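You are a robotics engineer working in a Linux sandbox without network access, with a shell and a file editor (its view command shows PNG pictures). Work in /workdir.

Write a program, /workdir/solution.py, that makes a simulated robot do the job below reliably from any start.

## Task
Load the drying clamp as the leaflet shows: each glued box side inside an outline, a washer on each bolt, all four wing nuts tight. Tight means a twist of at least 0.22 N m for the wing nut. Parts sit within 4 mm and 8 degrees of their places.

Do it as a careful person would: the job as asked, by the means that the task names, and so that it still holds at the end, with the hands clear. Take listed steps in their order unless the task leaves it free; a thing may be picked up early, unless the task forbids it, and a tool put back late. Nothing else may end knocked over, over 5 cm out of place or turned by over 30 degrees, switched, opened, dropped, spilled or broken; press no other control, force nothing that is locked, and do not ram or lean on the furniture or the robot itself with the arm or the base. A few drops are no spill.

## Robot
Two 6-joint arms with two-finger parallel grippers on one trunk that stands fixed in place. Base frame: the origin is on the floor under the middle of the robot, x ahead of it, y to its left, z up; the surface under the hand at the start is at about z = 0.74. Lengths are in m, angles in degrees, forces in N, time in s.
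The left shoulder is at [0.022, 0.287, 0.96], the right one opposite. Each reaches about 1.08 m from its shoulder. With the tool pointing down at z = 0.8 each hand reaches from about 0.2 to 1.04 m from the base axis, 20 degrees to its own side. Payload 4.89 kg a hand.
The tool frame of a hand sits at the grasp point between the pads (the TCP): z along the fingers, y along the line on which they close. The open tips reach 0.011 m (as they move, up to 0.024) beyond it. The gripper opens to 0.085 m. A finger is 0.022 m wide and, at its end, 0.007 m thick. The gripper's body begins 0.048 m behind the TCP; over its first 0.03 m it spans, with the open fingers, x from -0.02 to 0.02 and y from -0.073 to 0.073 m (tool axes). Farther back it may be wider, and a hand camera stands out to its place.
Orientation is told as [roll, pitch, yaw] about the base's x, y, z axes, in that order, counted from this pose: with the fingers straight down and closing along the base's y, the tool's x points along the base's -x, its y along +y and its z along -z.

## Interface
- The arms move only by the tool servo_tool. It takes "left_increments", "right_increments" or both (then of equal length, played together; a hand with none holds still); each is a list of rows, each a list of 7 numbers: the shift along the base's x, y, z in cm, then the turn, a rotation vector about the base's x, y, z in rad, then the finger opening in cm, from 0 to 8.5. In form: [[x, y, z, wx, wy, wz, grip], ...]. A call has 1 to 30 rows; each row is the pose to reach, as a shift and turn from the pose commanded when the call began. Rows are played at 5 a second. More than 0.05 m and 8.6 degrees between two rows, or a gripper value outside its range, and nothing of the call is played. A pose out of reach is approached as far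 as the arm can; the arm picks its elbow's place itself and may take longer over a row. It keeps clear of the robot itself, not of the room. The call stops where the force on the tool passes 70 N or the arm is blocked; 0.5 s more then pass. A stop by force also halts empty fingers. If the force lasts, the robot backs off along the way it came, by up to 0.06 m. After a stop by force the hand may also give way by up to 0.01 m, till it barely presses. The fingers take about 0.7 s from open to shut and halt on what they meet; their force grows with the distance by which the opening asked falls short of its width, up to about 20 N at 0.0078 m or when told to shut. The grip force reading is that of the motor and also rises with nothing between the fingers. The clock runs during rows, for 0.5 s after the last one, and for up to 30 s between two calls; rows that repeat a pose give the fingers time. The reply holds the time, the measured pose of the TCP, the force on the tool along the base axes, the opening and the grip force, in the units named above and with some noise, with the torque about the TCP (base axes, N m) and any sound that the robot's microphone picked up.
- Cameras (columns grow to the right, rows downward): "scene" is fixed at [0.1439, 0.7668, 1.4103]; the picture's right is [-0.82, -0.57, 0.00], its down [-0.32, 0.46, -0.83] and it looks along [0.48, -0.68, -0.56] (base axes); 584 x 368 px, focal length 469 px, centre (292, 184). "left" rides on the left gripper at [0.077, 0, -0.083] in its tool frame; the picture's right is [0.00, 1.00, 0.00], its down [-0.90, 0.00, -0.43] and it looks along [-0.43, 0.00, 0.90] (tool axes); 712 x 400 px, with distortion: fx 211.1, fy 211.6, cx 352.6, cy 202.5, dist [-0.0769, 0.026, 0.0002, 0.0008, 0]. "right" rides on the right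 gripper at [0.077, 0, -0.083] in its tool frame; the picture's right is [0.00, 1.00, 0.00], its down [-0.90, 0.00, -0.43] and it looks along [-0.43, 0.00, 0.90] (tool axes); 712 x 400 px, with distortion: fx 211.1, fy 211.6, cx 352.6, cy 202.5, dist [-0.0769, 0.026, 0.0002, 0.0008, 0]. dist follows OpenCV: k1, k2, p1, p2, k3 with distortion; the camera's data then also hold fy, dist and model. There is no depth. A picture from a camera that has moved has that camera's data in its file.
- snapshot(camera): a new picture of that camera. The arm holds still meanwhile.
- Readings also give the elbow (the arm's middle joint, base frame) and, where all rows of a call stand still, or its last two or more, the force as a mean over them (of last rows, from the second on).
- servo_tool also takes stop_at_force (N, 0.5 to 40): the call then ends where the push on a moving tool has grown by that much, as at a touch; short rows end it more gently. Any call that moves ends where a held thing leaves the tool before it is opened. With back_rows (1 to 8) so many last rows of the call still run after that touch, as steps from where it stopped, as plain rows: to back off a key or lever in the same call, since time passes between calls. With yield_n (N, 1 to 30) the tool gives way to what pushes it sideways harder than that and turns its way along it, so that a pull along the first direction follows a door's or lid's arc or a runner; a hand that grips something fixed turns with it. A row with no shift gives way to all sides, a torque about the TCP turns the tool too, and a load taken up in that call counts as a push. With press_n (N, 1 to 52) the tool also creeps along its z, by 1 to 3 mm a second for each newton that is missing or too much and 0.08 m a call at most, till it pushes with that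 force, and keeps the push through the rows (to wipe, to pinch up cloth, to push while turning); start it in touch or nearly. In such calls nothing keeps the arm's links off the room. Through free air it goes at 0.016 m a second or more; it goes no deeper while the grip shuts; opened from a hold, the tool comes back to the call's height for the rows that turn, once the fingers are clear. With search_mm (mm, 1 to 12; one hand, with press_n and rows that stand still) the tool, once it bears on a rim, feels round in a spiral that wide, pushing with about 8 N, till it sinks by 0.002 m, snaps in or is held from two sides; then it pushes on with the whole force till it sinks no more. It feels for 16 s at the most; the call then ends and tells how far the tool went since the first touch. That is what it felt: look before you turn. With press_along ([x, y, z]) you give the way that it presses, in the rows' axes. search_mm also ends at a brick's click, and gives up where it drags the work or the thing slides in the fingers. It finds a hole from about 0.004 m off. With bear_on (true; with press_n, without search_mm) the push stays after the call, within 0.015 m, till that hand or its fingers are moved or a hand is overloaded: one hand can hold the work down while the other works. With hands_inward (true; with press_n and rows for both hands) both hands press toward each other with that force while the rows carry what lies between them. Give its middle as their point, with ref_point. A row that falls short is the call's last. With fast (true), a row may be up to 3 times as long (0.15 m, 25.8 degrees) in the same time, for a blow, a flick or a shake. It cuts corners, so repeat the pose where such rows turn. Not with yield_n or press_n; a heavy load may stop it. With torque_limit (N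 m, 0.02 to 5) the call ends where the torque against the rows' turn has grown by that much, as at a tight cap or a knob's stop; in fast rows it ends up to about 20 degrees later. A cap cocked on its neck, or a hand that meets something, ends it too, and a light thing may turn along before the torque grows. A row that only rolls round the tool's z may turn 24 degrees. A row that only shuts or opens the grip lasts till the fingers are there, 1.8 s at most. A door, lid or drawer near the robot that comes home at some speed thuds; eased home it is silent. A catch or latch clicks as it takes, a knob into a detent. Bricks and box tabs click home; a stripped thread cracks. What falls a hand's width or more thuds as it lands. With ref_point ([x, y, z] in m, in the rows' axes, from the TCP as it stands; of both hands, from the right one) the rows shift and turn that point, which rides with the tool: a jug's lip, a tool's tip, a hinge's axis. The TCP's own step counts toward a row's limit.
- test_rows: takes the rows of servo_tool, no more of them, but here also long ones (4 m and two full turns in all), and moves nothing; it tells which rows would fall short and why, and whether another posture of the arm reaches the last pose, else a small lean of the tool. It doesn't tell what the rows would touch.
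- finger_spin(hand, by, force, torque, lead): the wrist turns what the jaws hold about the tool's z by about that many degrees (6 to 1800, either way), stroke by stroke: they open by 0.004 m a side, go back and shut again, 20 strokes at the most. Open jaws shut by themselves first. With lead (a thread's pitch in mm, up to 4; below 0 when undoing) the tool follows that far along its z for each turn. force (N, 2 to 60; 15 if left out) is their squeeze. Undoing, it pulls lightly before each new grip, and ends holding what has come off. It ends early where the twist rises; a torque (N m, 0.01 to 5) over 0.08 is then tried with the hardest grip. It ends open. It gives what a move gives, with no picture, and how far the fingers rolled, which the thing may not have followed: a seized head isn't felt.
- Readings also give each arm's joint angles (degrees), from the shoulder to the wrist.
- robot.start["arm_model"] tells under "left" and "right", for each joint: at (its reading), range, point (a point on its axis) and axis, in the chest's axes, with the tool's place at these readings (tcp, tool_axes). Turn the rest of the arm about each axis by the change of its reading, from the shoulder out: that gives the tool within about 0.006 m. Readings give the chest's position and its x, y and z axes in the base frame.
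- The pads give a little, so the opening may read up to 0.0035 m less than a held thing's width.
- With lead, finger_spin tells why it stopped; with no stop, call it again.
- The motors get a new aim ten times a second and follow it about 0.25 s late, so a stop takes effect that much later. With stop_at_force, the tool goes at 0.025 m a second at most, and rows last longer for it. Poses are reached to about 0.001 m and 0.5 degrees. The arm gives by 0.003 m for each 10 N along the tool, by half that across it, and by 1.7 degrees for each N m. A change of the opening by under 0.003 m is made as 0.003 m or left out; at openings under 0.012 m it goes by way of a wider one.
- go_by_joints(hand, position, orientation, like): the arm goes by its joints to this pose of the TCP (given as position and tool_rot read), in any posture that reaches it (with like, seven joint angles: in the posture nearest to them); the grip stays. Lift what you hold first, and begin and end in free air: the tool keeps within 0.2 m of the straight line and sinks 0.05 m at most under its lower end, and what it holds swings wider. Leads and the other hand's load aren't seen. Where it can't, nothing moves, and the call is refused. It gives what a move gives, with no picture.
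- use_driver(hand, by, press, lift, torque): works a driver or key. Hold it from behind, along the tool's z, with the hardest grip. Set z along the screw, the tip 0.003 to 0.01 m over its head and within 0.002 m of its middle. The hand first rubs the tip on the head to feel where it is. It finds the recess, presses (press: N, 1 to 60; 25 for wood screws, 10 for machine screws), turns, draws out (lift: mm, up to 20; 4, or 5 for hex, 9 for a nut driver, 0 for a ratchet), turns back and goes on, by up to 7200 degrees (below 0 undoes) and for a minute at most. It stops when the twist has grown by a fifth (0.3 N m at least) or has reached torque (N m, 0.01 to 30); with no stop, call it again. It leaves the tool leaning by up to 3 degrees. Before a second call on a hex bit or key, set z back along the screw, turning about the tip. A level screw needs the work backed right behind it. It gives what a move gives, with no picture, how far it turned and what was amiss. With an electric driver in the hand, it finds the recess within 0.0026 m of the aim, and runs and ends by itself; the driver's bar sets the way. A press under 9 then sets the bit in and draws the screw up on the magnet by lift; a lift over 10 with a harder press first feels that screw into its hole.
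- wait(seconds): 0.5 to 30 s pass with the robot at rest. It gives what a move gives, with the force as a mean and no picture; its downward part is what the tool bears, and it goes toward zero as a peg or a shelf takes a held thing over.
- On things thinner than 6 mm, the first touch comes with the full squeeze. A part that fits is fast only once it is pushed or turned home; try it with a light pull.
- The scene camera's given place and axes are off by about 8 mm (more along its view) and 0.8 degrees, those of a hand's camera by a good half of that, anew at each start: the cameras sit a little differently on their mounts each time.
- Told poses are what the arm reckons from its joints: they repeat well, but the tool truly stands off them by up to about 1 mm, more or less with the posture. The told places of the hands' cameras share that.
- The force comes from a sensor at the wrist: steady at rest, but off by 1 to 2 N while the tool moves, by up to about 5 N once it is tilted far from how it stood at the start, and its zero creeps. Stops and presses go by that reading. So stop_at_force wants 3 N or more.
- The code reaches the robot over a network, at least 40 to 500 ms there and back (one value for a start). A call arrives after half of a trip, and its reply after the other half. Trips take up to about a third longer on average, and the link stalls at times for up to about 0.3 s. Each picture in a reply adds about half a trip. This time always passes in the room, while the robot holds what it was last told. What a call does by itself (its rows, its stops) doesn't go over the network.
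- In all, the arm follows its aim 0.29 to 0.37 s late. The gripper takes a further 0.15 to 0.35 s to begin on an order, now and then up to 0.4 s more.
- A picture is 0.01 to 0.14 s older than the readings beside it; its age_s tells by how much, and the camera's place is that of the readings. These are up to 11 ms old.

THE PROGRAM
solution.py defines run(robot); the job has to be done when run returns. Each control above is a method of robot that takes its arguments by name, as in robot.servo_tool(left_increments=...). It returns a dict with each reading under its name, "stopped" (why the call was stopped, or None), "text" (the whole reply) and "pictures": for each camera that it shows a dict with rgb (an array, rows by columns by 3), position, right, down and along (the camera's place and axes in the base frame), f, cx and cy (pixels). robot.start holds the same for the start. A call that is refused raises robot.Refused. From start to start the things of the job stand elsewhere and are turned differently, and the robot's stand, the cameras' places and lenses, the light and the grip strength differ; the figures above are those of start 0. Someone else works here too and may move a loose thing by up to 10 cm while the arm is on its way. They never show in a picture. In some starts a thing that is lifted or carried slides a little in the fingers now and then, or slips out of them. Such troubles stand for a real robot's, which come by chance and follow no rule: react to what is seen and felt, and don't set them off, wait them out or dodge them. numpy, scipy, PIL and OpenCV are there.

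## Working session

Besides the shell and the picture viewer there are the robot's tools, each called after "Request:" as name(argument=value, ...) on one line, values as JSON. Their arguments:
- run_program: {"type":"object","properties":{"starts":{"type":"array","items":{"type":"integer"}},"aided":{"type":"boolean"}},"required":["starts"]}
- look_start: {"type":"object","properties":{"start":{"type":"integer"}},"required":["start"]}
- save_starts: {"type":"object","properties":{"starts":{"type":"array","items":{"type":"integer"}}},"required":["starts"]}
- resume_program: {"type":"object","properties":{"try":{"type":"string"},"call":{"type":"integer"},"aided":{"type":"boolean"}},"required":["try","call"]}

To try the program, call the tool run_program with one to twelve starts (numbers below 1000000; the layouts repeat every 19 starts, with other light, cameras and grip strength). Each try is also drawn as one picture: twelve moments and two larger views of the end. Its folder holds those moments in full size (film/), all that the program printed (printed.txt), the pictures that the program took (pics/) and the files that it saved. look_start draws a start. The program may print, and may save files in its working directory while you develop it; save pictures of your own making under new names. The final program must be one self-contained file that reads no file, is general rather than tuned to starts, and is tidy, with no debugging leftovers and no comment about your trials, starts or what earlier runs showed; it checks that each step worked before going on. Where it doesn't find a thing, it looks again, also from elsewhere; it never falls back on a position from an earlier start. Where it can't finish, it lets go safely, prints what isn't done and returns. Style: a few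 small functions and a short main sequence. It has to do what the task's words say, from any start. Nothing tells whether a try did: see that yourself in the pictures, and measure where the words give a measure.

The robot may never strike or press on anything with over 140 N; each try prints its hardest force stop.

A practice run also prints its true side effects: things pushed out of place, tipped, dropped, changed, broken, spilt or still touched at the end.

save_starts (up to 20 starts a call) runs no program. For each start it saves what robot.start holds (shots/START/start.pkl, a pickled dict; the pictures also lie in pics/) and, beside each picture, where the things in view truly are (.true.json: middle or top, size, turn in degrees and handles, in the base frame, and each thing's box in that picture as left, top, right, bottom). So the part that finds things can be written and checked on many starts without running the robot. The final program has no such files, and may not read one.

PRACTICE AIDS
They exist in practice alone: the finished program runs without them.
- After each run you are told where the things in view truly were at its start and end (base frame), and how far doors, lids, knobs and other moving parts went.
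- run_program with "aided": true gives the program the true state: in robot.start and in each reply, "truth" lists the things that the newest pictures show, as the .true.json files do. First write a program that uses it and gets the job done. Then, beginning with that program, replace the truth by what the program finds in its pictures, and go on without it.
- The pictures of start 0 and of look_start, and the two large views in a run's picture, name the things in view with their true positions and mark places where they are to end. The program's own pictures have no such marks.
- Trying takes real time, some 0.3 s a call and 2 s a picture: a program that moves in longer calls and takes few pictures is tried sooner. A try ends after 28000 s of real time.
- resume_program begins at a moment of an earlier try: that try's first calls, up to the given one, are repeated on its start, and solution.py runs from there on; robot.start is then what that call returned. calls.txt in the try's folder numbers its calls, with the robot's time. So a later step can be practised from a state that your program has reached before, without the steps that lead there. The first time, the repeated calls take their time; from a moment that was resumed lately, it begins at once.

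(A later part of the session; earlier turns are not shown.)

```bash
cd /workdir/dev; cat p6_find.py p7_scene.py
```

```text
# ---------------------------------------------------------------- finding parts

class Plan:
    """Pictures laid out on level planes, as maps of how strong the edges of each of eight directions are."""

    def __init__(self, views, corner, far_corner, cell, taken):
        self.views, self.cell, self.layers = views, cell, {}
        self.border = int(0.22 / cell)
        self.grid = np.stack(np.meshgrid(*(np.arange(a, b, cell) for a, b in zip(corner, far_corner)), [TABLE + 0.015],
                                         indexing="ij"), -1)[:, :, 0]
        self.free = np.all([np.ones(self.grid.shape[:2])] + [~part.covers(self.grid, 0.004) for part in taken], 0)
        self.weights = []
        for view in views:
            rays = view.camera[:3, 3] - self.grid[::4, ::4]
            shown = view.shows(self.grid[::4, ::4].reshape(-1, 3)).reshape(rays.shape[:2])
            weight = cv2.erode(np.uint8(shown), np.ones((3, 3))) * (rays[..., 2] / (rays ** 2).sum(-1)) ** 2
            self.weights.append(cv2.resize(np.float32(weight), self.grid.shape[1::-1]))

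    def layer(self, z):
        z = round(z / 0.003)
        if z not in self.layers:
            total = 0
            for view, weight in zip(self.views, self.weights):
                pixels = np.float32(view.project(np.dstack([self.grid[..., :2], np.full(weight.shape, 0.003 * z)])))
                total = total + weight * edge_maps(cv2.remap(view.tones, pixels, None, cv2.INTER_LINEAR))
            self.layers[z] = np.pad(total * self.free / (sum(self.weights) + 1), [(0, 0)] + 2 * [(self.border, self.border)])
        return self.layers[z]

    def match(self, shape, rest, yaws, count):
        """The places where the shape's upper edges fit best, resting so and turned by one of the yaws."""
        samples = shape.seen_from(carry(np.linalg.inv(rest), rest[:3, 3] + [0, 0, 0.5]))
        rows, columns = self.grid.shape[:2]
        scores = np.zeros((len(yaws), rows, columns), np.float32)
        for score, yaw in zip(scores, yaws):
            pose = turn(z=yaw) @ rest
            points, ways = carry(pose, samples[:, :3]), samples[:, 3:6] @ pose[:3, :3].T
            directions = (np.arctan2(ways[:, 1], ways[:, 0]) / np.pi * 8).round().astype(int) % 8
            for direction in set(directions):
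                total, group = np.zeros_like(score), points[directions == direction]
                for (i, j), z in zip((group[:, :2] / self.cell).round().astype(int) + self.border, group[:, 2]):
                    total += self.layer(z)[direction, i:i + rows, j:j + columns]
                score += np.sqrt(np.maximum(total, 0) * len(group))
        best = scores.max(0) / len(samples)
        likely = (best > 0.2) & self.free
        if np.ptp(shape.points, axis=0).max() < 0.05:  # unlike a straight rim, a small part has edges of all directions
            edges = self.layer(points[:, 2].mean())[:, self.border:-self.border, self.border:-self.border]
            best *= np.min([cv2.GaussianBlur(np.maximum(map_, 0), None, 0.008 / self.cell) for map_ in edges], 0) ** 0.3
        i, j = np.nonzero((best == cv2.dilate(best, np.ones((11, 11)))) & likely)
        peaks = sorted(zip(best[i, j], i, j), reverse=True)[:count]
        return [(score, level(*self.grid[i, j, :2], 0, yaws[scores[:, i, j].argmax()]) @ rest) for score, i, j in peaks]


def edge_maps(tones):
    """For eight directions, how clearly a sharp edge runs that way at or beside each pixel."""
    fine, coarse = (cv2.GaussianBlur(tones, None, blur) for blur in (0.7, 2.5))
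    dx, dy, wide_dx, wide_dy = (cv2.Sobel(image, -1, *order) / 8 for image in (fine, coarse) for order in ((0, 1), (1, 0)))
    sharp = np.maximum(1 - np.sqrt((wide_dx ** 2 + wide_dy ** 2).sum(2) / ((dx ** 2 + dy ** 2).sum(2) + 1e-3)), 0) ** 2
    xx, xy, yy = (cv2.GaussianBlur((a * b).sum(2) * sharp, None, 0.7) for a, b in ((dx, dx), (dx, dy), (dy, dy)))
    floor = xx + yy + (1.0 + 0.012 * coarse[..., 0]) ** 2
    maps = []
    for angle in np.arange(8) * np.pi / 4:
        agreement = np.maximum((yy - xx) * np.float32(np.cos(angle)) - xy * np.float32(2 * np.sin(angle)), 0) / floor
        maps.append(agreement ** 2)
    maps = np.array(maps)
    return maps - 0.5 * np.roll(maps, 4, 0)


@dataclass(eq=False)
class Kind:
    """A kind of thing: how it is told in pictures, and how it is held."""
    name: str
    shape: Shape
    support: float = 0.0  # the least support with which a fit counts as found
    yaws: int = 1  # how many yaws in a half turn the search tries
    cell: float = 0.002  # the grain of the search
    width: float = 0.0  # between the pads
    tips: float = 0.0  # the finger tips' height above the underside
    shifts: tuple = (0,)  # millimetres by which the grip may lie off the middle
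    pitches: tuple = (0, 6, -6, 12, -12, 18, -18, 25, -25)
    brown: bool = False
    sink: float = 0.0  # how much deeper the finger tips feel their way, where there is little to hold

    def rests(self, floor, tilts):
        """The poses in which it may rest on a surface or, with tilts, lean from it against something."""
        if tilts:
            leans = [turn(z=way) @ turn(x=tilt * DEG) @ turn(z=-way) for tilt in tilts for way in np.arange(8) * np.pi / 4]
            return [shift(z=floor - carry(lean, self.shape.hull)[:, 2].min()) @ lean for lean in leans]
        if self is WASHER:
            return [shift(z=floor + 0.008), shift(z=floor)]
        if self is LYING_NUT:
            return [turn(z=yaw) @ rest for yaw in (0, np.pi)
                    for rest in (shift(z=floor), shift(z=floor - 0.003) @ turn(x=27 * DEG))]
        return [shift(z=floor + (BASE_HEIGHT if self.name == BASE.name else 0))]

    def spread(self):
        """How far a searched pose may be off."""
        return np.array([0.002, 0.002, 0.002, *{NUT: [0.08] * 3, LYING_NUT: [0.12] * 3, WASHER: [0.03, 0.03, 1e-4],
                                                BOARD: [0.002, 0.002, 0.02]}.get(self, [0.06, 0.06, 0.04])])


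BASE = Kind("clamp base", BASE_SHAPE, 0.38, 60, 0.002)
LEAFLET = Kind("leaflet", LEAFLET_SHAPE)
BOARD = Kind("board", BOARD_SHAPE, 0.42, 90, 0.003)
CAUL = Kind("caul", CAUL_SHAPE, 0.5, 60, 0.002, 0.012, 0.008, (0, 10, -10), sink=0.003)
SIDE = Kind("box side", SIDE_SHAPE, 0.55, 24, 0.0016, 0.048, 0.002, (0, 10, -10, 20, -20), brown=True)
BATTEN = Kind("batten", BATTEN_SHAPE, 0.58, 60, 0.0016, 0.026, 0.004, (0, 12, -12, 24, -24), brown=True)
WASHER = Kind("washer", WASHER_SHAPE, 0.52, 1, 0.0012, 0.024, -0.001, sink=0.002)
NUT = Kind("wing nut", NUT_SHAPE, 0.42, 12, 0.0012, 0.004, 0.0105, pitches=(0, 14, -14, 26, -26))
LYING_NUT = Kind("wing nut", LYING_NUT_SHAPE, 0.42, 12, 0.0012, 0.0388, 0.003, (0, 3, -3, 6, -6, 8, -8),
                 (0, 5, -5, 14, -14, 20, -20, 27, -27, 35, -35))


@dataclass(eq=False)
class Part:
    kind: Kind
    pose: np.ndarray
    support: float = 1.0

    def middle(self):
        return carry(self.pose, self.kind.shape.points.mean(0))

    def top(self):
        return self.pose[2, 3] + self.kind.shape.prisms[0].top[0, 2]

    def covers(self, points, margin=0.0):
        """Whether points lie over or under the part."""
        local = (points - self.middle())[..., :2] @ self.pose[:2, :2]
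        return np.all(abs(local) < np.ptp(self.kind.shape.points[:, :2], axis=0) / 2 + margin, -1)


def looks_right(part, views):
    """Card and wood have to be brown: a printed outline has their shape, but not their colour."""
    if not part.kind.brown:
        return True
    top = part.kind.shape.prisms[0].top
    colours = [view.colour(carry(part.pose, 0.4 * top + 0.6 * top.mean(0))) for view in views]
    colours = [colour[0] / (colour[2] + 1) for colour in colours if colour is not None]
    return bool(colours) and np.median(colours) > 1.5


def guesses(plan, kind, rests):
    """The likeliest poses of a kind of part, up to three at each spot."""
    yaws = np.arange(kind.yaws) * np.pi / kind.yaws
    matches = [match for rest in rests for match in plan.match(kind.shape, rest, yaws, 20)]
    parts = []
    for _, pose in sorted(matches, key=lambda match: -match[0]):
        guess = Part(kind, pose)
        near = sum(np.linalg.norm(guess.middle() - part.middle()) < 0.015 for part in parts)
        if near < 3 and looks_right(guess, plan.views):
            parts.append(guess)
    return parts[:30]


def detect(kinds, views, low, high, floors, taken=(), tilts=()):
    """The parts of these kinds that the pictures show between two corners, the clearest first."""
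    plan, fits, found = Plan(views, low, high, kinds[0].cell, taken), [], []
    for kind in kinds:
        for guess in guesses(plan, kind, [rest for floor in floors for rest in kind.rests(floor, tilts)]):
            fit = fit_shape(kind.shape, guess.pose, views, kind.spread())
            if fit.support > kind.support and fit.in_view > 0.6 / len(views):
                fits.append(Part(kind, fit.pose, fit.support))
    for part in sorted(fits, key=lambda part: -part.support):
        if not any(other.covers(part.middle(), 0.008) for other in found):
            found.append(part)
    return found


# ---------------------------------------------------------------- keeping track of the table

ANY_NUT = (NUT, LYING_NUT)
PARTS_LIST = {(CAUL,): 3, (BATTEN,): 2, (SIDE,): 6, (WASHER,): 4, ANY_NUT: 4}
SURVEY_SPOTS = [(-0.24, 0.30), (-0.15, 0.16), (-0.06, 0.34), (0.03, 0.18), (0.12, 0.32)]  # from the clamp, outward
ON_TABLE = np.array([0.002, 0.002, 1e-5, 1e-5, 1e-5, 0.02])  # how far the clamp's pose may be off
TABLE_AS_SEEN = TABLE + np.arange(-0.016, 0.017, 0.008)  # the heights at which a camera may show it before it is measured
CALIBRATION_VIEWS = [(-135, 0.05), (-45, -0.05), (45, 0.05), (135, -0.05)]  # yaw, and how far the base is off centre


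class Job:
    """The two arms and what is known of the things on the table."""

    def __init__(self, robot):
        self.arms = [Arm(robot, "left"), Arm(robot, "right")]
        self.leaflet, self.boards, self.loose = None, [], []
        self.stack = []  # the parts loaded so far, posed in the base's frame
        self.nuts = {}  # likewise the nuts that are known to be on their bolts, by the bolt's number
        self.misses = []  # the tool's poses at which a pick has failed
        self.surveys = 0
        self.busy, self.wanted = self.arms[0], None  # the arm at work, and the kinds of part it went for last

    def take_turn(self, arm):
        """Gets the other arm out of the way."""
        for other in self.arms:
            if other is not arm and (other.pose[0, 3] > 0.41 or other.pose[1, 3] * other.outward < 0.4):
                other.park()
        self.busy = arm
        return arm

    def nearer_arm(self, point):
        return self.arms[int(point[1] < self.arms[0].clamp[1, 3] - 0.03)]

    def table(self, arm):
        """The table's height as the arm's camera sees it."""
        return arm.clamp[2, 3] - BASE_HEIGHT

    def loaded(self):
        return self.stack + list(self.nuts.values())

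    def lacks(self, kinds):
        """Whether a part of these kinds is not accounted for."""
        return sum(part.kind in kinds for part in self.loose + self.loaded()) < PARTS_LIST[kinds]

    def clamp_kind(self):
        """The base with all that is loaded on it, as one thing."""
        prisms = [prism.moved(part.pose) for part in self.loaded() for prism in part.kind.shape.prisms]
        return Kind(BASE.name, Shape(BASE_SHAPE.prisms + prisms, 0.007), 0.33, 60, 0.002)

    def obstacles(self, arm):
        loaded = [Part(part.kind, arm.clamp @ part.pose) for part in self.loaded()]
        return [self.leaflet, Part(BASE, arm.clamp)] + self.boards + self.loose + loaded


def find_clamp(job, arm):
    """The clamp's rough pose, from high above."""
    kind = job.clamp_kind()
    for x, y in ((0.72, -0.03), (0.60, 0.08), (0.82, -0.12), (0.82, 0.10), (0.58, -0.15)):
        view = arm.look_at([x, y, TABLE], 0, 1.0)
        found = detect([kind], [view], (x - 0.2, y - 0.25), (x + 0.2, y + 0.25), TABLE_AS_SEEN)
        if found:
            return found[0].pose
    raise Mishap("the clamp's base was not found")


def circle_clamp(arm, pose):
    """Pictures of the clamp from four sides."""
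    pan = arm.posture(level(*pose[:3, 3]) @ DOWN).pan
    return [arm.look_at(carry(level(*pose[:3, 3], pan + yaw * DEG), [0, aside, 0]), pan + yaw * DEG, TRANSIT)
            for yaw, aside in CALIBRATION_VIEWS]


def touch_base(arm, pose):
    """The height of the base's top, felt with shut fingers."""
    pan = arm.posture(level(*pose[:3, 3]) @ DOWN).pan
    tool = level(*pose[:2, 3], TABLE + BASE_HEIGHT + tip_reach(0), pan + wrap(heading(pose) - pan, np.pi / 2)) @ DOWN
    arm.opening = 0.0
    arm.travel(tool)
    touched = arm.feel(shift(z=0.008) @ tool, 6) or arm.feel(shift(z=-0.008) @ tool, step=0.002)
    top = arm.pose[2, 3] - tip_reach(0)
    arm.rise()
    arm.opening = 0.085
    if not touched or top > TABLE + BASE_HEIGHT + 0.007:
        raise Mishap("the clamp's base was not felt where it was seen")
    return top


def calibrate(job, arm):
    """Measures the base and, by it, how the arm's camera sits on its mount."""
    rough = find_clamp(job, job.take_turn(arm))
    views, guesses = [], []
    for view in circle_clamp(arm, rough):
        found = detect([BASE], [view], rough[:2, 3] - 0.13, rough[:2, 3] + 0.13, TABLE_AS_SEEN)
        if found:
            views.append(view)
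            guesses.append(found[0].pose)
    if len(views) < 3:
        raise Mishap("the clamp's base was not seen from enough sides")
    top = touch_base(arm, fit_mount(views, guesses, TABLE + BASE_HEIGHT)[1])
    mount, base = fit_mount(views, guesses, top)
    for view in views:
        view.camera = view.told @ mount
    if fit_shape(BASE_SHAPE, base, views, ON_TABLE / 4).support < 0.45:
        raise Mishap("the pictures of the clamp's base disagree")
    other = job.arms[0].clamp
    arm.mount, arm.clamp = mount, base @ turn(z=np.pi * (other is not None and other[:3, 0] @ base[:3, 0] < 0))
    note('calibrated', arm.side, six(departure(np.eye(4), mount)), arm.clamp[:3, 3], heading(arm.clamp) / DEG, len(views))


def relocate_clamp(job, arm):
    """Measures the clamp anew after it has been moved."""
    rough = find_clamp(job, arm)
    rough = level(*rough[:2, 3], arm.clamp[2, 3], heading(arm.clamp) + wrap(heading(rough) - heading(arm.clamp), np.pi))
    fit = fit_shape(job.clamp_kind().shape, rough, circle_clamp(arm, rough), 2 * ON_TABLE)
    note('relocated', fit.support, six(departure(arm.clamp, fit.pose)))
    if fit.support < 0.33:
        raise Mishap("the clamp was not seen clearly")
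    change = fit.pose @ np.linalg.inv(arm.clamp)
    for each in [each for each in job.arms if distance(each.clamp, arm.clamp) < 0.007]:
        each.clamp = change @ each.clamp


def clamp_has_moved(job, arm, view, tolerance=0.0018):
    """Whether a picture shows the clamp elsewhere than it was; if so, it is measured anew."""
    fit = fit_shape(job.clamp_kind().shape, arm.clamp, [view], ON_TABLE)
    note('clamp', fit.support, fit.in_view, six(departure(arm.clamp, fit.pose))[:2], six(departure(arm.clamp, fit.pose))[5])
    change = np.linalg.norm(carry(fit.pose, BASE_SHAPE.points) - carry(arm.clamp, BASE_SHAPE.points), axis=1).max()
    moved = (fit.in_view > 0.08 and fit.support < 0.25) or change * fit.in_view > tolerance
    if moved:
        relocate_clamp(job, arm)
    return moved


def rail_direction(washer, views):
    """The washer's pose, turned so that the fingers close across the rail under it."""
    poses = [washer @ turn(z=angle) for angle in np.arange(0, 180, 7.5) * DEG]
    return max(poses, key=lambda pose: sum(Probe(view, RAIL_SHAPE, pose, 2).peaks()[1].sum() for view in views))


def pale_begins(views, start, end, across):
    """The point on the way from start to end at which the table gives way to something pale."""
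    points, tones = np.linspace(start, end, 80), []
    for point in points:
        colours = [view.colour(np.linspace(point - across, point + across, 40)) for view in views]
        tones.append(np.median([colour.min() for colour in colours if colour is not None] or tones[-1:] or 0))
    return points[gaussian_filter1d(tones, 1.5, order=1).argmax()]


def survey(job, arm, sorts=tuple(PARTS_LIST), heights=(0, 0.006)):
    """Looks over an arm's half of the table for these sorts of part; each time from slightly other spots."""
    job.take_turn(arm).opening = 0.085
    job.surveys += 1
    aside = 0.04 * np.array([np.cos(2.4 * job.surveys), np.sin(2.4 * job.surveys), 0])
    centre, table = arm.clamp[:3, 3] - [0, 0, BASE_HEIGHT], job.table(arm)
    views = [arm.look_at(centre + aside + [x, y * arm.outward, 0], 0, TRANSIT + 0.02) for x, y in SURVEY_SPOTS]
    if job.leaflet is None:
        job.leaflet = Part(LEAFLET, shift(*pale_begins(views, centre + [0.06, 0, 0], centre + [0.3, 0, 0], [0, 0.1, 0])))
    if arm.side == "right" and arm.wall == np.inf:
        arm.wall = -pale_begins(views, centre - [0, 0.44, 0], centre - [0, 0.76, 0], [0.25, 0, 0])[1]
        note('wall', arm.wall, job.leaflet.pose[:3, 3])
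    for view in views:
        view.screens.append((LEAFLET_SHAPE, job.leaflet.pose))
    low, high = np.sort(centre[:2] + np.array([[-0.38, -0.08], [0.30, 0.58]]) * [1, arm.outward], 0)
    if not any(job.nearer_arm(board.middle()) is arm for board in job.boards):
        job.boards += detect([BOARD], views, low, high, [table], [Part(BASE, arm.clamp)])[:1]
    for kinds in sorts:
        job.loose = [part for part in job.loose if part.kind not in kinds or job.nearer_arm(part.middle()) is not arm]
        taken = job.loose + [Part(BASE, arm.clamp), job.leaflet]
        for part in detect(kinds, views, low, high, table + np.array(heights), taken):
            if part.kind is WASHER:
                part.pose = rail_direction(part.pose, views)
            job.loose.append(part)
            note('found', part.kind.name, part.pose[:3, 3], round(heading(part.pose) / DEG), round(slant(part.pose) / DEG), part.support, part.kind is LYING_NUT)


def look_on_clamp(job, arm, kinds):
    """Looks for a part that has come to lie on the clamp, or to lean against it, without being counted as loaded."""
    views, centre = circle_clamp(job.take_turn(arm), arm.clamp), arm.clamp[:2, 3]
    floors = [-BASE_HEIGHT] + sorted({0.0} | {round(part.top(), 3) for part in job.stack})[-3:]
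    for heights, tilts in ((floors + [BOLT_LENGTH], ()), (floors, (12, 24, 36, 48))):
        found = detect(kinds, views, centre - 0.19, centre + 0.19, arm.clamp[2, 3] + np.array(heights), job.loose, tilts)
        for part in found:
            middle = carry(np.linalg.inv(arm.clamp), part.middle())
            known = [other.middle() for other in job.stack if other.kind is part.kind]
            if kinds is ANY_NUT:
                known = [[*bolt, middle[2]] for bolt in BOLTS]
            note('on clamp', part.kind.name, middle * 1e3, slant(part.pose) / DEG, part.support, len(tilts))
            if all(np.linalg.norm(middle - point) > 0.009 for point in known) and not job.leaflet.covers(part.middle()):
                job.loose.append(part)
                return


def look_for_missing(job):
    """Finds the parts that an arm went for last, looking farther afield as long as one is missing."""
    arm, other = sorted(job.arms, key=lambda arm: arm is not job.busy)
    heights = np.arange(0, 0.025, 0.006)  # it may lie on other parts now
    survey(job, arm, [job.wanted], heights)
    if job.lacks(job.wanted):
        look_on_clamp(job, arm, job.wanted)
    if job.lacks(job.wanted):
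        survey(job, other, [job.wanted], heights)
```

```bash
cd /workdir/dev; cat p8_handle.py; cat rec.py eP.py eR.py mock.py st.py off.py build.sh
```

```text
# ---------------------------------------------------------------- picking up and putting down

HOVER = 0.010  # a held part's height over the bolts' tips while it is looked at
FINGER_ROOM = 0.004  # beside a part, as the open fingers come down
IN_HAND = np.array([0.0004, 0.002, 0.0012, 0.05, 0.015, 0.015])  # how far a held part may be off, in its own axes
WASHER_IN_HAND = np.array([0.0004, 0.001, 0.0003, 0.08, 0.015, 1e-4])
ALIKE = np.array([0.004, 0.004, 0.003, 0.15, 0.15, 0.15])  # grips that differ by less than this fare alike
SPIRAL = [0.0005 * np.sqrt(k) * np.array([np.cos(2.4 * k), np.sin(2.4 * k)]) for k in range(14)]


def clearance(tool, opening, obstacles):
    """How much room the gripper has at a pose, beyond the margin that each obstacle asks for."""
    gripper = gripper_shape(round(1000 * opening))
    points = carry(tool, gripper.hull)
    room = points[:, 2].min() - TABLE - 0.0005
    for part in obstacles:
        shape, to_part = part.kind.shape, np.linalg.inv(part.pose)
        if distance(part.pose, tool) < 0.15 + abs(shape.points).max() + 0.2 * np.sin(slant(tool)):
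            gap = min(shape.gap(carry(to_part, points)).min(),
                      gripper.gap(carry(np.linalg.inv(to_part @ tool), shape.hull)).min())
            room = min(room, gap - (0.001 if part.kind is BOARD else 0.002))
    return room


def grips(part):
    """Ways to hold a part, the handiest first: their cost, the tool's pose in the part's frame, and a lean to it."""
    kind, ways = part.kind, []
    yaws, rolls, lifts = (90, -90), (0, 3, -3, 6, -6), (0, 1.5, 3)
    if kind is WASHER:
        yaws, rolls, lifts = range(-180, 180, 15), (0,), (0,)
    for yaw, along, pitch, roll, lift in product(yaws, kind.shifts, kind.pitches, rolls, lifts):
        tips = shift(0, along / 1000, kind.tips + lift / 1000) @ turn(z=yaw * DEG) @ turn(y=pitch * DEG) @ DOWN
        back = shift(z=-tip_reach(kind.width))
        cost = abs(along) / 2 + abs(pitch) / 2 + 2 * abs(roll) + 3 * lift + abs(abs(yaw) - 90) / 2
        cost += 8 * (kind is LYING_NUT and (yaw < 0 or pitch > 5))  # held so, it can't be stood up in one go
        ways.append((cost, tips @ back, np.linalg.inv(back) @ turn(x=roll * DEG) @ back))
    return sorted(ways, key=lambda way: way[0])


def reachable(arm, tool, rise):
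    return arm.reaches(tool) and arm.reaches(shift(z=rise) @ tool)


def choose_place(job, arm, held, places, room=-0.001):
    """Of places in the base's frame, the one to which the arm can bring a part held so with least turn, or None."""
    tools = [(arm.clamp @ place, arm.clamp @ place @ np.linalg.inv(held.pose)) for place in places]
    for place, tool in sorted(tools, key=lambda entry: abs(arm.posture(entry[1]).roll)):
        over_bolts = arm.clamp[2, 3] + BOLT_LENGTH + HOVER - place[2, 3]
        if reachable(arm, tool, over_bolts) and clearance(tool, held.kind.width + 0.008, job.obstacles(arm)) > room:
            return place
    return None


def plan_grasp(job, arm, part, fits):
    """The cheapest grip with room round it whose hold fits what is to come: its cost, the grip and its lean."""
    others, best = [other for other in job.obstacles(arm) if other is not part], None
    opening = part.kind.width + 2 * FINGER_ROOM
    for cost, grip, lean in grips(part):
        tool = part.pose @ grip @ lean
        if best and cost >= best[0]:
            break
        if reachable(arm, tool, 0.03):
            room = min(clearance(tool, opening, others),
                       part.kind.shape.gap(carry(grip @ lean, gripper_shape(round(1000 * opening)).hull)).min() - 0.001)
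            cost += 10000 * max(0, -room) + abs(arm.posture(tool).roll)
            cost += 12 * sum(np.exp(-np.sum((departure(miss, tool) / ALIKE) ** 2)) for miss in job.misses)
            if room > -0.003 and (not best or cost < best[0]) and fits(Part(part.kind, np.linalg.inv(grip))):
                best = cost, grip, lean
    return best


def fetch(job, kinds, fits, arms=None):
    """Picks up the best part of these kinds whose hold fits, strays on the clamp first; returns the arm, or None."""
    plans, job.wanted = [], ANY_NUT if NUT in kinds else kinds
    for part in [part for part in job.loose if part.kind in kinds]:
        for arm in arms or sorted(job.arms, key=lambda arm: arm is not job.nearer_arm(part.middle())):
            plan = plan_grasp(job, arm, part, lambda held: fits(arm, held))
            if plan:
                doubt = 400 * max(0, part.kind.support + 0.1 - part.support)
                misses = sum(distance(part.pose, miss) < 0.03 for miss in job.misses)
                stray = Part(BASE, arm.clamp).covers(part.middle())
                plans.append((plan[0] + doubt + 30 * misses - 100 * stray, arm, part, *plan[1:]))
                break
    if not plans:
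        return None
    _, arm, part, grip, lean = min(plans, key=lambda plan: plan[0])
    note('plan', arm.side, part.kind.name, part.pose[:3, 3], [round(float(p[0]), 1) for p in plans], round(slant(grip) / DEG))
    job.misses.append(part.pose @ grip @ lean)
    pick(job, arm, part, grip, lean)
    job.misses.pop()
    arm.rise()
    return arm


def confirm(part, views):
    """Brings a part's pose up to date from close pictures."""
    fit = fit_shape(part.kind.shape, part.pose, views, part.kind.spread() / len(views))
    note('confirm', part.kind.name, fit.support, fit.latest, fit.in_view, six(departure(part.pose, fit.pose)), fit.pose[2, 3])
    if min(fit.support, fit.latest + 0.05) < part.kind.support - 0.05 or not looks_right(Part(part.kind, fit.pose), views):
        raise Mishap(f"a {part.kind.name} is not where it was")
    part.pose = fit.pose
    if slant(fit.pose) < 2.5 * DEG:
        part.pose = level(*fit.pose[:3, 3], heading(fit.pose))


def pick(job, arm, part, grip, lean):
    kind = part.kind
    job.take_turn(arm).opening = 0.085
    job.loose.remove(part)
    views = [arm.look_at(part.middle(), heading(part.pose @ grip @ DOWN), TRANSIT)]
    confirm(part, views)
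    arm.opening = kind.width + 2 * FINGER_ROOM
    arm.travel(part.pose @ grip @ lean)
    if arm.feel(shift(z=0.03) @ part.pose @ grip @ lean, 6):
        raise Mishap(f"something is in the way over a {kind.name}")
    arm.play([arm.aim] * 2)
    confirm(part, views + [arm.look()])
    tool = part.pose @ grip @ lean
    arm.settle(shift(z=0.02) @ tool)
    if arm.feel(shift(z=-kind.sink) @ tool, step=0.003) and not kind.sink:
        arm.move(shift(z=0.001) @ arm.aim, hold=1)
    short = arm.pose[2, 3] - tool[2, 3]
    if short > 0.0045:
        note('short', short * 1e3, arm.force, arm.torque)
        raise Mishap(f"the fingers met something beside a {kind.name}")
    arm.grip(max(0.0, kind.width - 0.012))
    note('picked', kind.name, 'short', short * 1e3, 'width', arm.width * 1e3, arm.force)
    arm.held, arm.taken_at = Part(kind, np.linalg.inv(shift(z=short) @ grip)), arm.aim
    if not arm.holds():
        raise Mishap(f"the fingers missed a {kind.name}")


def measure_hold(arm):
    """Looks how the part lies in the fingers, in which it may have slid; returns the picture."""
    view, kind, expected = arm.look(), arm.held.kind, arm.pose @ arm.held.pose
    if kind is NUT:  # the fingers hide most of it, and it is felt onto its bolt
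        return view
    view.screens = []
    starts = [(0, IN_HAND), (0.003, IN_HAND), (0.006, IN_HAND), (0.002, IN_HAND * [1, 3, 3, 4, 2, 2])]
    if kind is WASHER:  # too small to show how far off it is; and it has no room to slide
        starts = [(0, WASHER_IN_HAND)]
    fits = [fit_shape(kind.shape, shift(z=-sag) @ expected, [view], spread) for sag, spread in starts]
    fit = max(fits, key=lambda fit: fit.support + 0.03 * (fit is fits[0]))
    note('hold', kind.name, [round(float(f.support), 2) for f in fits], fit.in_view, six(departure(expected, fit.pose)), arm.width * 1e3)
    if fit.support < kind.support - 0.1:
        raise Mishap(f"the {kind.name} is not seen in the fingers")
    view.screens = [(kind.shape, fit.pose)]
    if kind is WASHER:  # it tilts freely between the pads, and the bolt levels it
        fit.pose = shift(*(fit.pose - expected)[:3, 3]) @ expected
    arm.held = Part(kind, np.linalg.inv(arm.pose) @ fit.pose)
    return view


def let_go(arm, room=0.008):
    arm.held = None
    arm.grip(min(0.085, max(arm.opening, arm.width + room)))
    arm.rise()


def set_down(arm, tool):
    """Lowers the held part until it rests, about where the tool has this pose."""
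    arm.travel(tool)
    if not arm.feel(shift(z=0.008) @ tool, 6):
        arm.feel(shift(z=-0.005) @ tool, step=0.002)


def tool_for(arm, place, z, aside=(0, 0)):
    """The tool's pose that holds the part over a place, at a height."""
    return shift(*aside, z - place[2, 3]) @ place @ np.linalg.inv(arm.held.pose)


def hover(job, arm, places):
    """Holds the part just over the bolts above one of its places (in the base's frame); returns that place."""
    for _ in range(4):
        place = choose_place(job, arm, arm.held, places, -0.003)
        if place is None:
            raise Mishap(f"the {arm.held.kind.name} can't be brought to its place as it is held")
        over = tool_for(arm, place, arm.clamp[2, 3] + BOLT_LENGTH + HOVER)
        if distance(arm.pose, over) > 0.01:
            arm.travel(over)
            if arm.feel(over, 6):
                raise Mishap("something is in the way over the clamp")
        arm.settle(over)
        if not clamp_has_moved(job, arm, measure_hold(arm), 0.0035 if arm.held.kind is NUT else 0.0018):
            if choose_place(job, arm, arm.held, [np.linalg.inv(arm.clamp) @ place], -0.003) is not None:
                return place
    raise Mishap("the clamp doesn't stay put")


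def slip_over_bolts(arm, place):
    """Feels the part's holes over the bolts' tips."""
    tips = arm.clamp[2, 3] + BOLT_LENGTH
    for aside in SPIRAL:
        arm.settle(tool_for(arm, place, tips + 0.003, aside))
        if not arm.feel(tool_for(arm, place, tips - 0.006, aside), step=0.002):
            note('over', aside * 1e3, arm.force)
            return aside
        note('rim', aside * 1e3, ((arm.pose @ arm.held.pose)[2, 3] - tips) * 1e3, arm.force, arm.torque)
    raise Mishap(f"the {arm.held.kind.name} doesn't go over the bolts")


def lower_into(arm, place):
    """Lowers the held part from over the bolts till it rests; it may have slid in the fingers on the way."""
    kind = arm.held.kind
    aside = (0, 0) if kind is SIDE else slip_over_bolts(arm, place)
    if not arm.feel(tool_for(arm, place, place[2, 3] + 0.006, aside), 7):
        arm.feel(tool_for(arm, place, place[2, 3] - 0.004, aside), step=0.002)
    note('put', kind.name, (arm.lowest() - place[2, 3]) * 1e3, arm.force)
    if arm.lowest() > place[2, 3] + 0.003:
        measure_hold(arm)
    if arm.lowest() > place[2, 3] + 0.004:
        raise Mishap(f"the {kind.name} doesn't go down to its place")


def count_as_loaded(job, arm, part, places):
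    """Adds a part to the stack if it lies at one of the places; returns whether it does."""
    for place in places:
        off = departure(arm.clamp @ place, part.pose)
        if np.hypot(*off[:2]) < 0.003 and abs(off[2]) < 0.004 and np.linalg.norm(off[3:]) < 6 * DEG:
            job.stack.append(Part(part.kind, place @ nudge(off * [0.5, 0.5, 0, 0, 0, 0.5])))
            return True
    return False


def load(job, kind, places):
    """Brings a part of this kind to one of its places, and looks that it lies there."""
    for part in job.loose:
        if part.kind is kind and count_as_loaded(job, job.busy, part, places):
            return job.loose.remove(part)
    arm = fetch(job, (kind,), lambda arm, held: choose_place(job, arm, held, places) is not None)
    if arm is None:
        raise Mishap(f"no {kind.name} was found that can be picked up")
    place = hover(job, arm, places)
    lower_into(arm, place)
    let_go(arm)
    arm.grip(0.085)
    views = [arm.look(), arm.look_at(place[:3, 3], heading(arm.pose @ DOWN), TRANSIT)]
    fit = fit_shape(kind.shape, place, views, kind.spread() / 2)
    note('lies', kind.name, fit.support, fit.in_view, six(departure(place, fit.pose)))
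    if fit.support < kind.support - 0.1 or not count_as_loaded(job, arm, Part(kind, fit.pose), places):
        raise Mishap(f"the {kind.name} doesn't lie at its place")


import pickle as _pk, sys
_log = []
_tag = ['']
_look = Arm.look
def _rec(self):
    r = self.robot.snapshot(camera=self.side)
    pic = r['pictures'][self.side]
    d = {k: v for k, v in pic.items() if k != 'rgb'}
    d['png'] = cv2.imencode('.png', np.ascontiguousarray(pic['rgb']))[1]
    with open('views.pkl', 'ab') as f:
        _pk.dump(dict(pic=d, side=self.side, mount=self.mount, tool=self.pose, width=self.width, tag=_tag[0] or sys._getframe(1).f_code.co_name + '<' + sys._getframe(2).f_code.co_name, truth=r.get('truth'), clamp=self.clamp, held=(self.held.kind.name, self.held.kind is LYING_NUT, self.held.pose) if self.held else None), f)
    _log.append(1)
    v = View(pic, self.mount, self.pose, self.width, self.held); v.n = len(_log) - 1
    return v
Arm.look = _rec
def show(a, tag):
    e = Rotation.from_matrix((a.pose @ DOWN)[:3, :3]).as_euler('xyz', degrees=True)
    print(tag, a.pose[:3, 3].round(4), e.round(1), 'w', a.width, 'f', a.force, 't', a.torque)
def tool(x, y, z, yaw=0, pitch=0): return level(x, y, z, yaw*DEG) @ turn(y=pitch*DEG) @ DOWN
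def six(d): return np.round(np.asarray(d)*np.r_[[1e3]*3, [1/DEG]*3], 1).tolist()
_print = print
def print(*a, quiet=False, name='log.txt'):
    with open(name, 'a') as f: _print(*a, file=f)
    if not quiet: _print(*[str(x)[:70] for x in a])
def note(*a, name='log.txt'): print('#%d' % len(_log), *[np.round(x, 3).tolist() if isinstance(x, (float, np.ndarray)) else x for x in a], quiet=True, name=name)
def trace(*a): note(*a, name='trace.txt')
_calls = [0]
_init = Job.__init__
class _Counted:
    def __init__(self, robot): self._r = robot
    def __getattr__(self, k):
        v = getattr(self._r, k)
        if k in ('servo_tool', 'snapshot', 'wait', 'finger_spin', 'test_rows', 'go_by_joints'):
            def f(*a, **kw):
                _calls[0] += 1
                r = v(*a, **kw)
                if r.get('stopped') and 'as much as was asked' not in r['stopped'] and 'torque grew' not in r['stopped']: print('   [call %d stopped: %s]' % (_calls[0], r['stopped'][:110]), quiet=True)
                snd = [l for l in r.get('text', '').split('\n') if 'sound' in l.lower()]
                if snd: print('   [call %d %s]' % (_calls[0], snd), quiet=True)
                return r
            return f
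        return v
def _init2(self, robot): _init(self, _Counted(robot))
Job.__init__ = _init2
_KINDS = dict(LEAFLET=LEAFLET, BASE=BASE, BOARD=BOARD, CAUL=CAUL, SIDE=SIDE, BATTEN=BATTEN, WASHER=WASHER, NUT=NUT, LYING_NUT=LYING_NUT)
def _enc(p): return [k for k, v in _KINDS.items() if v is p.kind][0], p.pose.tolist(), float(p.support)
def save(job):
    print('--- saved at call', _calls[0], 'stack', len(job.stack), len(job.nuts), quiet=True)
    with open('state_%d.py' % _calls[0], 'w') as f:
        f.write('\nSTATE = ' + repr(dict(arms=[(a.mount.tolist(), a.clamp.tolist(), min(9., float(a.wall))) for a in job.arms], boards=[_enc(p) for p in [job.leaflet] + job.boards], loose=[_enc(p) for p in job.loose], stack=[_enc(p) for p in job.stack], nuts={k: _enc(p) for k, p in job.nuts.items()}, calls=_calls[0])) + '\n')
def restore(robot):
    job = Job(robot)
    for a, (m, c, w) in zip(job.arms, STATE['arms']): a.mount, a.clamp, a.wall = np.array(m), np.array(c), w
    for k in ('boards', 'loose', 'stack'): setattr(job, k, [Part(_KINDS[n], np.array(p), s) for n, p, s in STATE[k]])
    job.leaflet = job.boards.pop(0)
    _calls[0] = STATE['calls']
    job.nuts = {k: Part(_KINDS[n], np.array(p), s) for k, (n, p, s) in STATE.get('nuts', {}).items()}
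    job.busy = job.arms[0]
    return job

_run = run
def run(robot):
    import traceback
    try: _run(robot)
    except Exception:
        print(traceback.format_exc(), quiet=True); _print('CRASH', traceback.format_exc()[-300:])

def profile(job):
    for bolt in CROSSWISE:
        seat, arm, lean = approach_to(job, bolt)
        nut = nut_on_bolt(job, arm, seat)
        note('tracked', (job.nuts[bolt].pose[:3, 3] * 1e3).round(1), heading(job.nuts[bolt].pose) / DEG % 180, 'seen', heading(nut.pose) / DEG % 180)
        nut = Part(NUT, level(*job.nuts[bolt].pose[:3, 3], heading(nut.pose)))
        straddle(job, arm, nut, lean)
        t0 = arm.torque[2]
        arm.grip(0.0)
        r0, rows = arm.posture(arm.pose).roll, [(0, round(arm.torque[2] - t0, 2))]
        base = arm.aim.copy()
        for k in range(1, 12):
            arm.play([base @ turn(z=1.5 * k * DEG)] * 2)
            rows.append((round((r0 - arm.posture(arm.pose).roll) / DEG, 1), round(arm.torque[2] - t0, 2)))
            if abs(arm.torque[2] - t0) > 0.36: break
        note('profile', bolt, [(float(a), float(b)) for a, b in rows], arm.width)
        let_go(arm, PAST_WINGS)
_load_clamp = load_clamp
def load_clamp(job):
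    _load_clamp(job)
    note('all done; profile follows')
    profile(job)

def load_clamp(job):
    job.__dict__.update(restore(job.arms[0].robot._r).__dict__)
    rest(job)
import os, sys, numpy as np
os.chdir('/tmp/mock')
for f in ('log.txt', 'trace.txt'):
    if os.path.exists(f): os.remove(f)
src = open('/workdir/solution.py').read() + open('/workdir/runs/018_start24/state_1121.py').read()
exec(src)
class Fake:
    class Refused(Exception): pass
    def __init__(s):
        s.p = {'left': tool(.6, .1, 1.0), 'right': tool(.4, -.42, 1.0)}; s.w = {'left': .085, 'right': .085}
        s.start = s.reply(None)
    def reply(s, stopped):
        r = dict(stopped=stopped, text='')
        for k in s.p:
            r[k+'_position'] = s.p[k][:3, 3].tolist(); r[k+'_tool_rot'] = Rotation.from_matrix((s.p[k] @ DOWN)[:3, :3]).as_euler('xyz', degrees=True).tolist()
            r[k+'_width'] = max(s.w[k], .004); r[k+'_ft_force'] = [0, 0, 0]; r[k+'_ft_torque'] = [0, 0, 0]
        return r
    def servo_tool(s, left_increments=None, right_increments=None, **o):
        k = 'left' if left_increments else 'right'; rows = np.array(left_increments or right_increments)
        assert 1 <= len(rows) <= 30, len(rows)
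        P = [shift(*r[:3]/100) @ shift(*s.p[k][:3, 3]) @ turn(*r[3:6]) @ shift(*-s.p[k][:3, 3]) @ s.p[k] for r in rows]
        for a, b in zip([s.p[k]] + P, P):
            w = rotation_between(a, b); roll = np.linalg.norm(np.cross(w, a[:3, 2])) < .01
            assert np.linalg.norm(w) < (24 if roll else 8.6) * DEG and np.linalg.norm((a-b)[:3, 3]) < .05, (w / DEG, (a-b)[:3, 3])
        stopped = None
        if 'torque_limit' in o: P = P[:4]; stopped = 'the torque grew by the amount asked'
        s.p[k] = P[-1]; s.w[k] = rows[-1, 6] / 100
        return s.reply(stopped)
Arm.look = lambda s: None
clamp_has_moved = lambda *a: False
job = restore(Fake())
nut_on_bolt = lambda job, arm, seat: Part(NUT, seat @ level(0, 0, 0, 1.0))
print(len(job.stack), job.nuts.keys())
rest(job); profile(job)
from off import *
import core
K = dict(LEAFLET=LEAFLET, BASE=BASE, BOARD=BOARD, CAUL=CAUL, SIDE=SIDE, BATTEN=BATTEN, WASHER=WASHER, NUT=NUT, LYING_NUT=LYING_NUT)
core.note = core.trace = lambda *a, **k: None
core.six = lambda d: np.round(np.asarray(d)*np.r_[[1e3]*3, [1/DEG]*3], 1).tolist()
class Fake:
    start = {s + k: v for s, y in (('left', .42), ('right', -.42)) for k, v in dict(_tool_rot=[0, 0, 0], _position=[.4, y, 1.], _width=.085, _ft_force=[0]*3, _ft_torque=[0]*3).items()}
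def states(run): return sorted(int(f.split('_')[-1][:-3]) for f in glob.glob(f'/workdir/runs/{run}/state_*.py'))
def state(run, call=None):
    call = call or states(run)[-1]
    d = {}; exec(open(f'/workdir/runs/{run}/state_{call}.py').read(), d); S = d['STATE']
    job = Job(Fake)
    for a, (m, c, w) in zip(job.arms, S['arms']): a.mount, a.clamp, a.wall = np.array(m), np.array(c), w
    for k in ('boards', 'loose', 'stack'): setattr(job, k, [Part(K[n], np.array(p), s) for n, p, s in S[k]])
    job.leaflet = job.boards.pop(0)
    job.nuts = {k: Part(K[n], np.array(p), s) for k, (n, p, s) in S.get('nuts', {}).items()}
    return job
import pickle, sys, time, glob
sys.path.insert(0, '/workdir/dev')
from core import *
np.set_printoptions(suppress=True, linewidth=170)
def records(run):
    out = []
    with open(f'/workdir/runs/{run}/views.pkl', 'rb') as f:
        while True:
            try: out.append(pickle.load(f))
            except EOFError: return out
def view(r, mount=None):
    d = dict(r['pic']); d['rgb'] = cv2.imdecode(d['png'], 1)
    return View(d, r['mount'] if mount is None else mount, r['tool'], r['width'], None)
def draw(v, items=(), scale=2, crop=None, label=None, screens=(), mask=False):
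    im = cv2.resize(v.rgb.astype(np.uint8)[:, :, ::-1], None, fx=scale, fy=scale, interpolation=cv2.INTER_CUBIC)
    if mask:
        for p in v.gripper.prisms[:-2]:
            uv = v.project(carry(v.tool, np.array(p.edges(.002))[:, :3]))
            for q in (uv + .5)*scale - .5:
                if abs(q).max() < 5000: cv2.circle(im, tuple(np.round(q).astype(int)), 0, (0, 255, 255), -1)
    for it in items:
        shape, pose = it[:2]; col = it[2] if len(it) > 2 else (0, 0, 255)
        s = shape.seen_from(carry(np.linalg.inv(pose), v.camera[:3, 3]))
        P = carry(pose, s[:, :3]); P = P[v.shows(P)]
        for q in (v.project(P) + .5)*scale - .5: cv2.circle(im, tuple(np.round(q).astype(int)), 1 if scale > 2.5 else 0, col, -1)
    if crop is not None:
        if len(crop) == 2:
            c = v.project(np.array(crop[0], float)[None])[0]; h = crop[1]
            im = cv2.getRectSubPix(im, (int(2*h*scale), int(2*h*scale)), tuple((c*scale).round().clip(0, [im.shape[1]-1, im.shape[0]-1])))
        else: im = im[int(crop[1]*scale):int(crop[3]*scale), int(crop[0]*scale):int(crop[2]*scale)]
    im = np.ascontiguousarray(im)
    if label: cv2.putText(im, label, (3, 14), 0, .45, (0, 0, 255), 1)
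    return im
def sheet(ims, cols, out='/workdir/v/a.png'):
    h = max(i.shape[0] for i in ims); w = max(i.shape[1] for i in ims)
    ims = [cv2.copyMakeBorder(i, 0, h-i.shape[0], 0, w-i.shape[1], 0) for i in ims]
    while len(ims) % cols: ims.append(ims[0]*0)
    cv2.imwrite(out, np.vstack([np.hstack(ims[k:k+cols]) for k in range(0, len(ims), cols)]))
def fmt(p):
    return '%.4f %.4f %.4f ' % tuple(p[:3, 3]) + 'r%.1f p%.1f y%.2f' % tuple(Rotation.from_matrix(p[:3, :3]).as_euler('xyz', degrees=True))
def true_base(recs):
    b = [t for r in recs for t in r['truth'] if 'base' in t['name']][0]
    return level(*b['centre'][:2], .752, b['yaw']*DEG)
#!/bin/bash
# usage: build.sh [extra files appended]
cd /workdir/dev; cat p[0-9a]_*.py > core.py; cat core.py "$@" > ../solution.py; python3 -m py_compile ../solution.py
```

```bash
cd /workdir/runs; grep -h "profile\|tracked" 019_start*/log.txt | cut -c1-260; grep -n "stroke\|saved" 019_start37/log.txt | tail -60 | cut -c1-160
```

```text
#149 all done; profile follows
#151 tracked [49.1, 52.3, 73.1] 4.246 seen 5.075
#152 profile 0 [(0.0, -0.05), (1.1, 0.24), (2.6, 0.29), (3.9, 0.25), (5.9, 0.26), (7.4, 0.27), (9.1, 0.28), (10.3, 0.29), (11.9, 0.27), (13.4, 0.31), (15.0, 0.32), (16.1, 0.33)] 0.004
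#154 tracked [-48.0, -50.2, 73.3] 103.964 seen 104.969
#155 profile 2 [(0.0, -0.03), (0.8, 0.29), (2.2, 0.65)] 0.005
#157 tracked [-47.1, 53.8, 72.9] 135.377 seen 135.41
#158 profile 1 [(0.0, -0.06), (1.2, 0.23), (2.9, 0.42)] 0.004
#160 tracked [48.4, -50.1, 73.3] 69.294 seen 68.633
#161 profile 3 [(0.0, 0.08), (1.0, 0.26), (2.8, 0.32), (4.5, 0.28), (6.0, 0.28), (7.4, 0.28), (8.9, 0.27), (10.4, 0.3), (11.9, 0.31), (13.3, 0.31), (14.8, 0.33), (16.3, 0.31)] 0.004
#149 all done; profile follows
#151 tracked [47.0, 52.9, 72.9] 34.743 seen 34.252
#152 profile 0 [(0.0, 0.04), (0.9, 0.34), (2.7, 0.47)] 0.005
#154 tracked [-48.8, -48.7, 73.8] 110.596 seen 110.831
#155 profile 2 [(0.0, -0.03), (0.9, 0.21), (2.5, 0.28), (3.8, 0.3), (5.6, 0.32), (7.2, 0.35), (8.8, 0.33), (10.3, 0.33), (11.7, 0.36), (13.1, 0.38)] 0.004
#157 tracked [-48.5, 53.4, 73.7] 99.95 seen 99.984
#158 profile 1 [(0.0, -0.09), (1.1, 0.25), (3.0, 0.39)] 0.004
#160 tracked [47.0, -48.9, 72.9] 48.333 seen 48.299
#161 profile 3 [(0.0, -0.06), (1.1, 0.25), (3.1, 0.3), (4.5, 0.29), (6.0, 0.31), (7.6, 0.33), (9.1, 0.36), (10.5, 0.4)] 0.004
#220 all done; profile follows
#222 tracked [47.4, 52.9, 73.0] 175.075 seen 175.826
#223 profile 0 [(0.0, -0.08), (0.9, 0.21), (2.9, 0.28), (4.4, 0.28), (6.0, 0.32), (7.2, 0.32), (8.8, 0.3), (10.3, 0.3), (11.9, 0.34), (13.2, 0.32), (14.6, 0.33), (16.2, 0.38)] 0.004
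#225 tracked [-48.6, -48.9, 73.3] 65.946 seen 66.425
#226 profile 2 [(0.0, 0.03), (0.7, 0.37)] 0.004
#228 tracked [-48.7, 52.4, 72.8] 112.769 seen 112.739
#229 profile 1 [(0.0, -0.04), (1.0, 0.33), (2.8, 0.41)] 0.004
#231 tracked [48.0, -49.3, 73.3] 69.143 seen 69.136
#232 profile 3 [(0.0, 0.0), (0.8, 0.23), (2.5, 0.28), (3.9, 0.28), (5.2, 0.27), (7.4, 0.34), (9.0, 0.27), (10.3, 0.28), (12.0, 0.27), (13.5, 0.33), (14.9, 0.31), (16.4, 0.32)] 0.004
#179 all done; profile follows
#181 tracked [49.4, 50.6, 72.8] 100.25 seen 100.676
#182 profile 0 [(0.0, -0.02), (0.8, 0.26), (2.8, 0.24), (4.4, 0.28), (5.8, 0.28), (7.5, 0.31), (8.7, 0.28), (10.4, 0.29), (12.0, 0.33), (13.3, 0.34), (14.8, 0.32), (16.4, 0.33)] 0.004
#184 tracked [-48.6, -49.0, 72.8] 144.018 seen 143.846
#185 profile 2 [(0.0, 0.16), (0.6, 0.53)] 0.005
#187 tracked [-46.6, 51.9, 73.0] 160.526 seen 160.667
#188 profile 1 [(0.0, 0.04), (1.0, 0.31), (2.8, 0.37)] 0.005
#190 tracked [48.6, -51.5, 73.1] 2.801 seen 2.528
#191 profile 3 [(0.0, 0.13), (1.1, 0.24), (2.8, 0.47)] 0.005
220:#94 stroke False 179 4.1 [48.4, 52.1, 76.4] [-0.3, -0.2, 1.1] 0.04
221:#94 stroke False 180 4.1 [48.8, 51.8, 75.8] [3.1, 1.3, 0.6] 0.05
222:#94 stroke False 181 4.1 [49.7, 51.4, 75.2] [2.8, 0.9, 0.6] 0.04
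223:--- saved at call 604 stack 15 1
234:#99 stroke False 180 4.1 [-48.3, -51.4, 80.2] [-1.5, 2.0, 2.6] 0.07
235:#99 stroke False 181 4.1 [-48.3, -51.0, 79.5] [-1.6, 2.2, -0.1] 0.08
236:#99 stroke False 180 4.1 [-48.0, -50.9, 78.9] [-0.3, -0.2, 0.3] 0.08
237:#99 stroke False 180 4.1 [-47.7, -51.0, 78.3] [-0.3, 0.4, 0.0] 0.06
238:#99 stroke False 180 4.1 [-47.7, -51.2, 77.7] [1.4, -2.2, -0.5] 0.08
239:#99 stroke False 181 4.1 [-48.7, -51.7, 77.0] [-2.1, -3.7, -0.5] 0.06
240:#99 stroke False 180 4.1 [-49.7, -51.2, 76.4] [-3.4, -2.9, 0.0] 0.07
241:#99 stroke False 180 4.1 [-49.4, -50.8, 75.8] [-0.2, 0.2, 0.1] 0.06
242:#99 stroke False 180 4.1 [-48.3, -50.7, 75.2] [1.3, 4.1, 0.0] 0.06
243:--- saved at call 648 stack 15 2
261:#109 stroke False 180 4.1 [-47.4, 52.2, 80.2] [-5.1, -1.2, 4.4] 0.04
262:#109 stroke False 180 4.1 [-48.7, 53.1, 79.6] [-4.6, -1.3, 1.5] 0.06
263:#109 stroke False 180 4.1 [-47.6, 53.5, 78.9] [2.8, 0.6, 0.5] 0.06
264:#109 stroke False 180 4.1 [-46.1, 52.0, 78.3] [2.3, 1.1, 0.5] 0.03
265:#109 stroke False 180 4.1 [-46.7, 51.8, 77.7] [-1.4, -0.1, 0.7] 0.03
266:#109 stroke False 179 4.1 [-47.9, 52.5, 77.1] [-4.9, -1.9, 0.7] 0.06
267:#109 stroke False 180 4.1 [-48.5, 53.6, 76.4] [-3.2, -1.7, 0.5] 0.05
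268:#109 stroke False 180 4.1 [-47.7, 53.4, 75.8] [1.9, 1.2, 0.8] 0.04
269:#109 stroke False 180 4.1 [-46.3, 52.0, 75.2] [4.0, 1.0, 0.6] 0.04
270:--- saved at call 722 stack 15 3
302:#129 stroke False 179 4.1 [48.4, -50.5, 80.2] [-2.7, -1.3, 4.8] 0.06
303:#129 stroke False 180 4.1 [47.1, -50.1, 79.6] [-3.0, -3.7, 0.9] 0.04
304:#129 stroke False 180 4.1 [47.8, -50.6, 78.9] [3.0, -2.5, 0.6] 0.05
305:#129 stroke False 180 4.1 [48.2, -51.0, 78.3] [1.0, -0.2, 0.6] 0.02
306:#129 stroke False 180 4.1 [48.5, -51.2, 77.7] [1.8, -2.3, 0.7] 0.04
307:#129 stroke False 180 4.1 [48.3, -51.2, 77.1] [-0.7, -0.1, 0.4] 0.04
308:#129 stroke False 180 4.1 [48.2, -50.7, 76.4] [-0.5, 0.2, 0.6] 0.04
309:#129 stroke False 180 4.1 [48.0, -50.3, 75.8] [-2.5, -0.9, 0.4] 0.03
310:#129 stroke False 180 4.1 [48.4, -50.3, 75.2] [-0.7, 0.6, 0.6] 0.04
311:--- saved at call 838 stack 15 4
313:#130 stroke False 179 4.1 [48.6, 52.4, 74.6] [-1.5, -0.4, 0.5] 0.06
314:#130 stroke False 180 4.1 [49.2, 53.0, 73.9] [-0.1, 0.0, 0.3] 0.06
315:#130 stroke False 180 4.1 [49.4, 52.7, 73.3] [0.0, -0.2, 0.6] 0.08
316:#130 stroke True 20 4.1 [49.4, 52.6, 73.2] [-0.4, 0.5, 0.1] -0.09
318:#131 stroke False 179 4.1 [-48.9, -50.9, 74.6] [-0.7, -0.9, 0.3] 0.08
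319:#131 stroke False 180 4.1 [-48.6, -50.4, 73.9] [-0.6, -1.1, 0.4] 0.13
320:#131 stroke True 78 4.1 [-48.6, -49.8, 73.7] [-0.7, 0.5, 0.5] -0.09
322:#132 stroke False 179 4.1 [-46.7, 52.3, 74.6] [-1.2, 0.4, 1.0] 0.05
323:#132 stroke False 181 4.1 [-47.5, 53.0, 73.9] [-0.7, 0.1, 0.0] 0.02
324:#132 stroke False 180 4.1 [-47.6, 53.5, 73.3] [-0.8, 0.3, 0.4] 0.09
325:#132 stroke True 4 4.1 [-47.7, 53.4, 73.3] [-0.1, 0.6, 0.5] -0.09
327:#133 stroke False 180 4.1 [48.0, -50.4, 74.6] [-0.8, 0.2, 0.6] 0.03
328:#133 stroke False 179 4.1 [48.4, -50.6, 73.9] [0.5, 0.6, 0.4] 0.05
329:#133 stroke True 112 4.1 [48.5, -50.9, 73.5] [-0.5, 0.2, 0.0] -0.11
331:#134 stroke True 39 4.1 [49.0, 52.2, 73.1] [0.6, -0.3, 0.3] -0.09
333:#135 stroke False 80 4.1 [-48.4, -49.8, 73.4] [-0.3, -1.0, -0.2] 0.27
334:#135 stroke True 23 4.3 [-48.1, -50.1, 73.3] [-0.1, -0.6, -0.3] 0.31
336:#136 stroke False 81 4.1 [-47.2, 53.8, 73.0] [-4.6, 3.3, 1.5] 0.17
337:#136 stroke True 23 4.1 [-47.1, 53.8, 72.9] [0.7, 0.7, 1.0] -0.21
339:#137 stroke False 68 4.3 [48.2, -50.6, 73.3] [-2.5, -1.9, 1.0] 0.28
340:#137 stroke True 3 4.3 [48.4, -50.2, 73.3] [0.2, 0.3, 0.8] -0.29
342:#138 stroke True 8 4.1 [49.1, 52.3, 73.1] [-0.4, -0.5, 0.5] 0.0
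344:#139 stroke True 1 4.3 [-48.0, -50.2, 73.3] [-0.3, -0.7, 0.0] 0.22
346:#140 stroke True 1 4.1 [-47.1, 53.8, 72.9] [-0.5, 0.5, 1.1] -0.29
348:#141 stroke True 2 4.3 [48.4, -50.1, 73.3] [-0.1, -0.4, 0.7] -0.28
349:--- saved at call 944 stack 15 4
```

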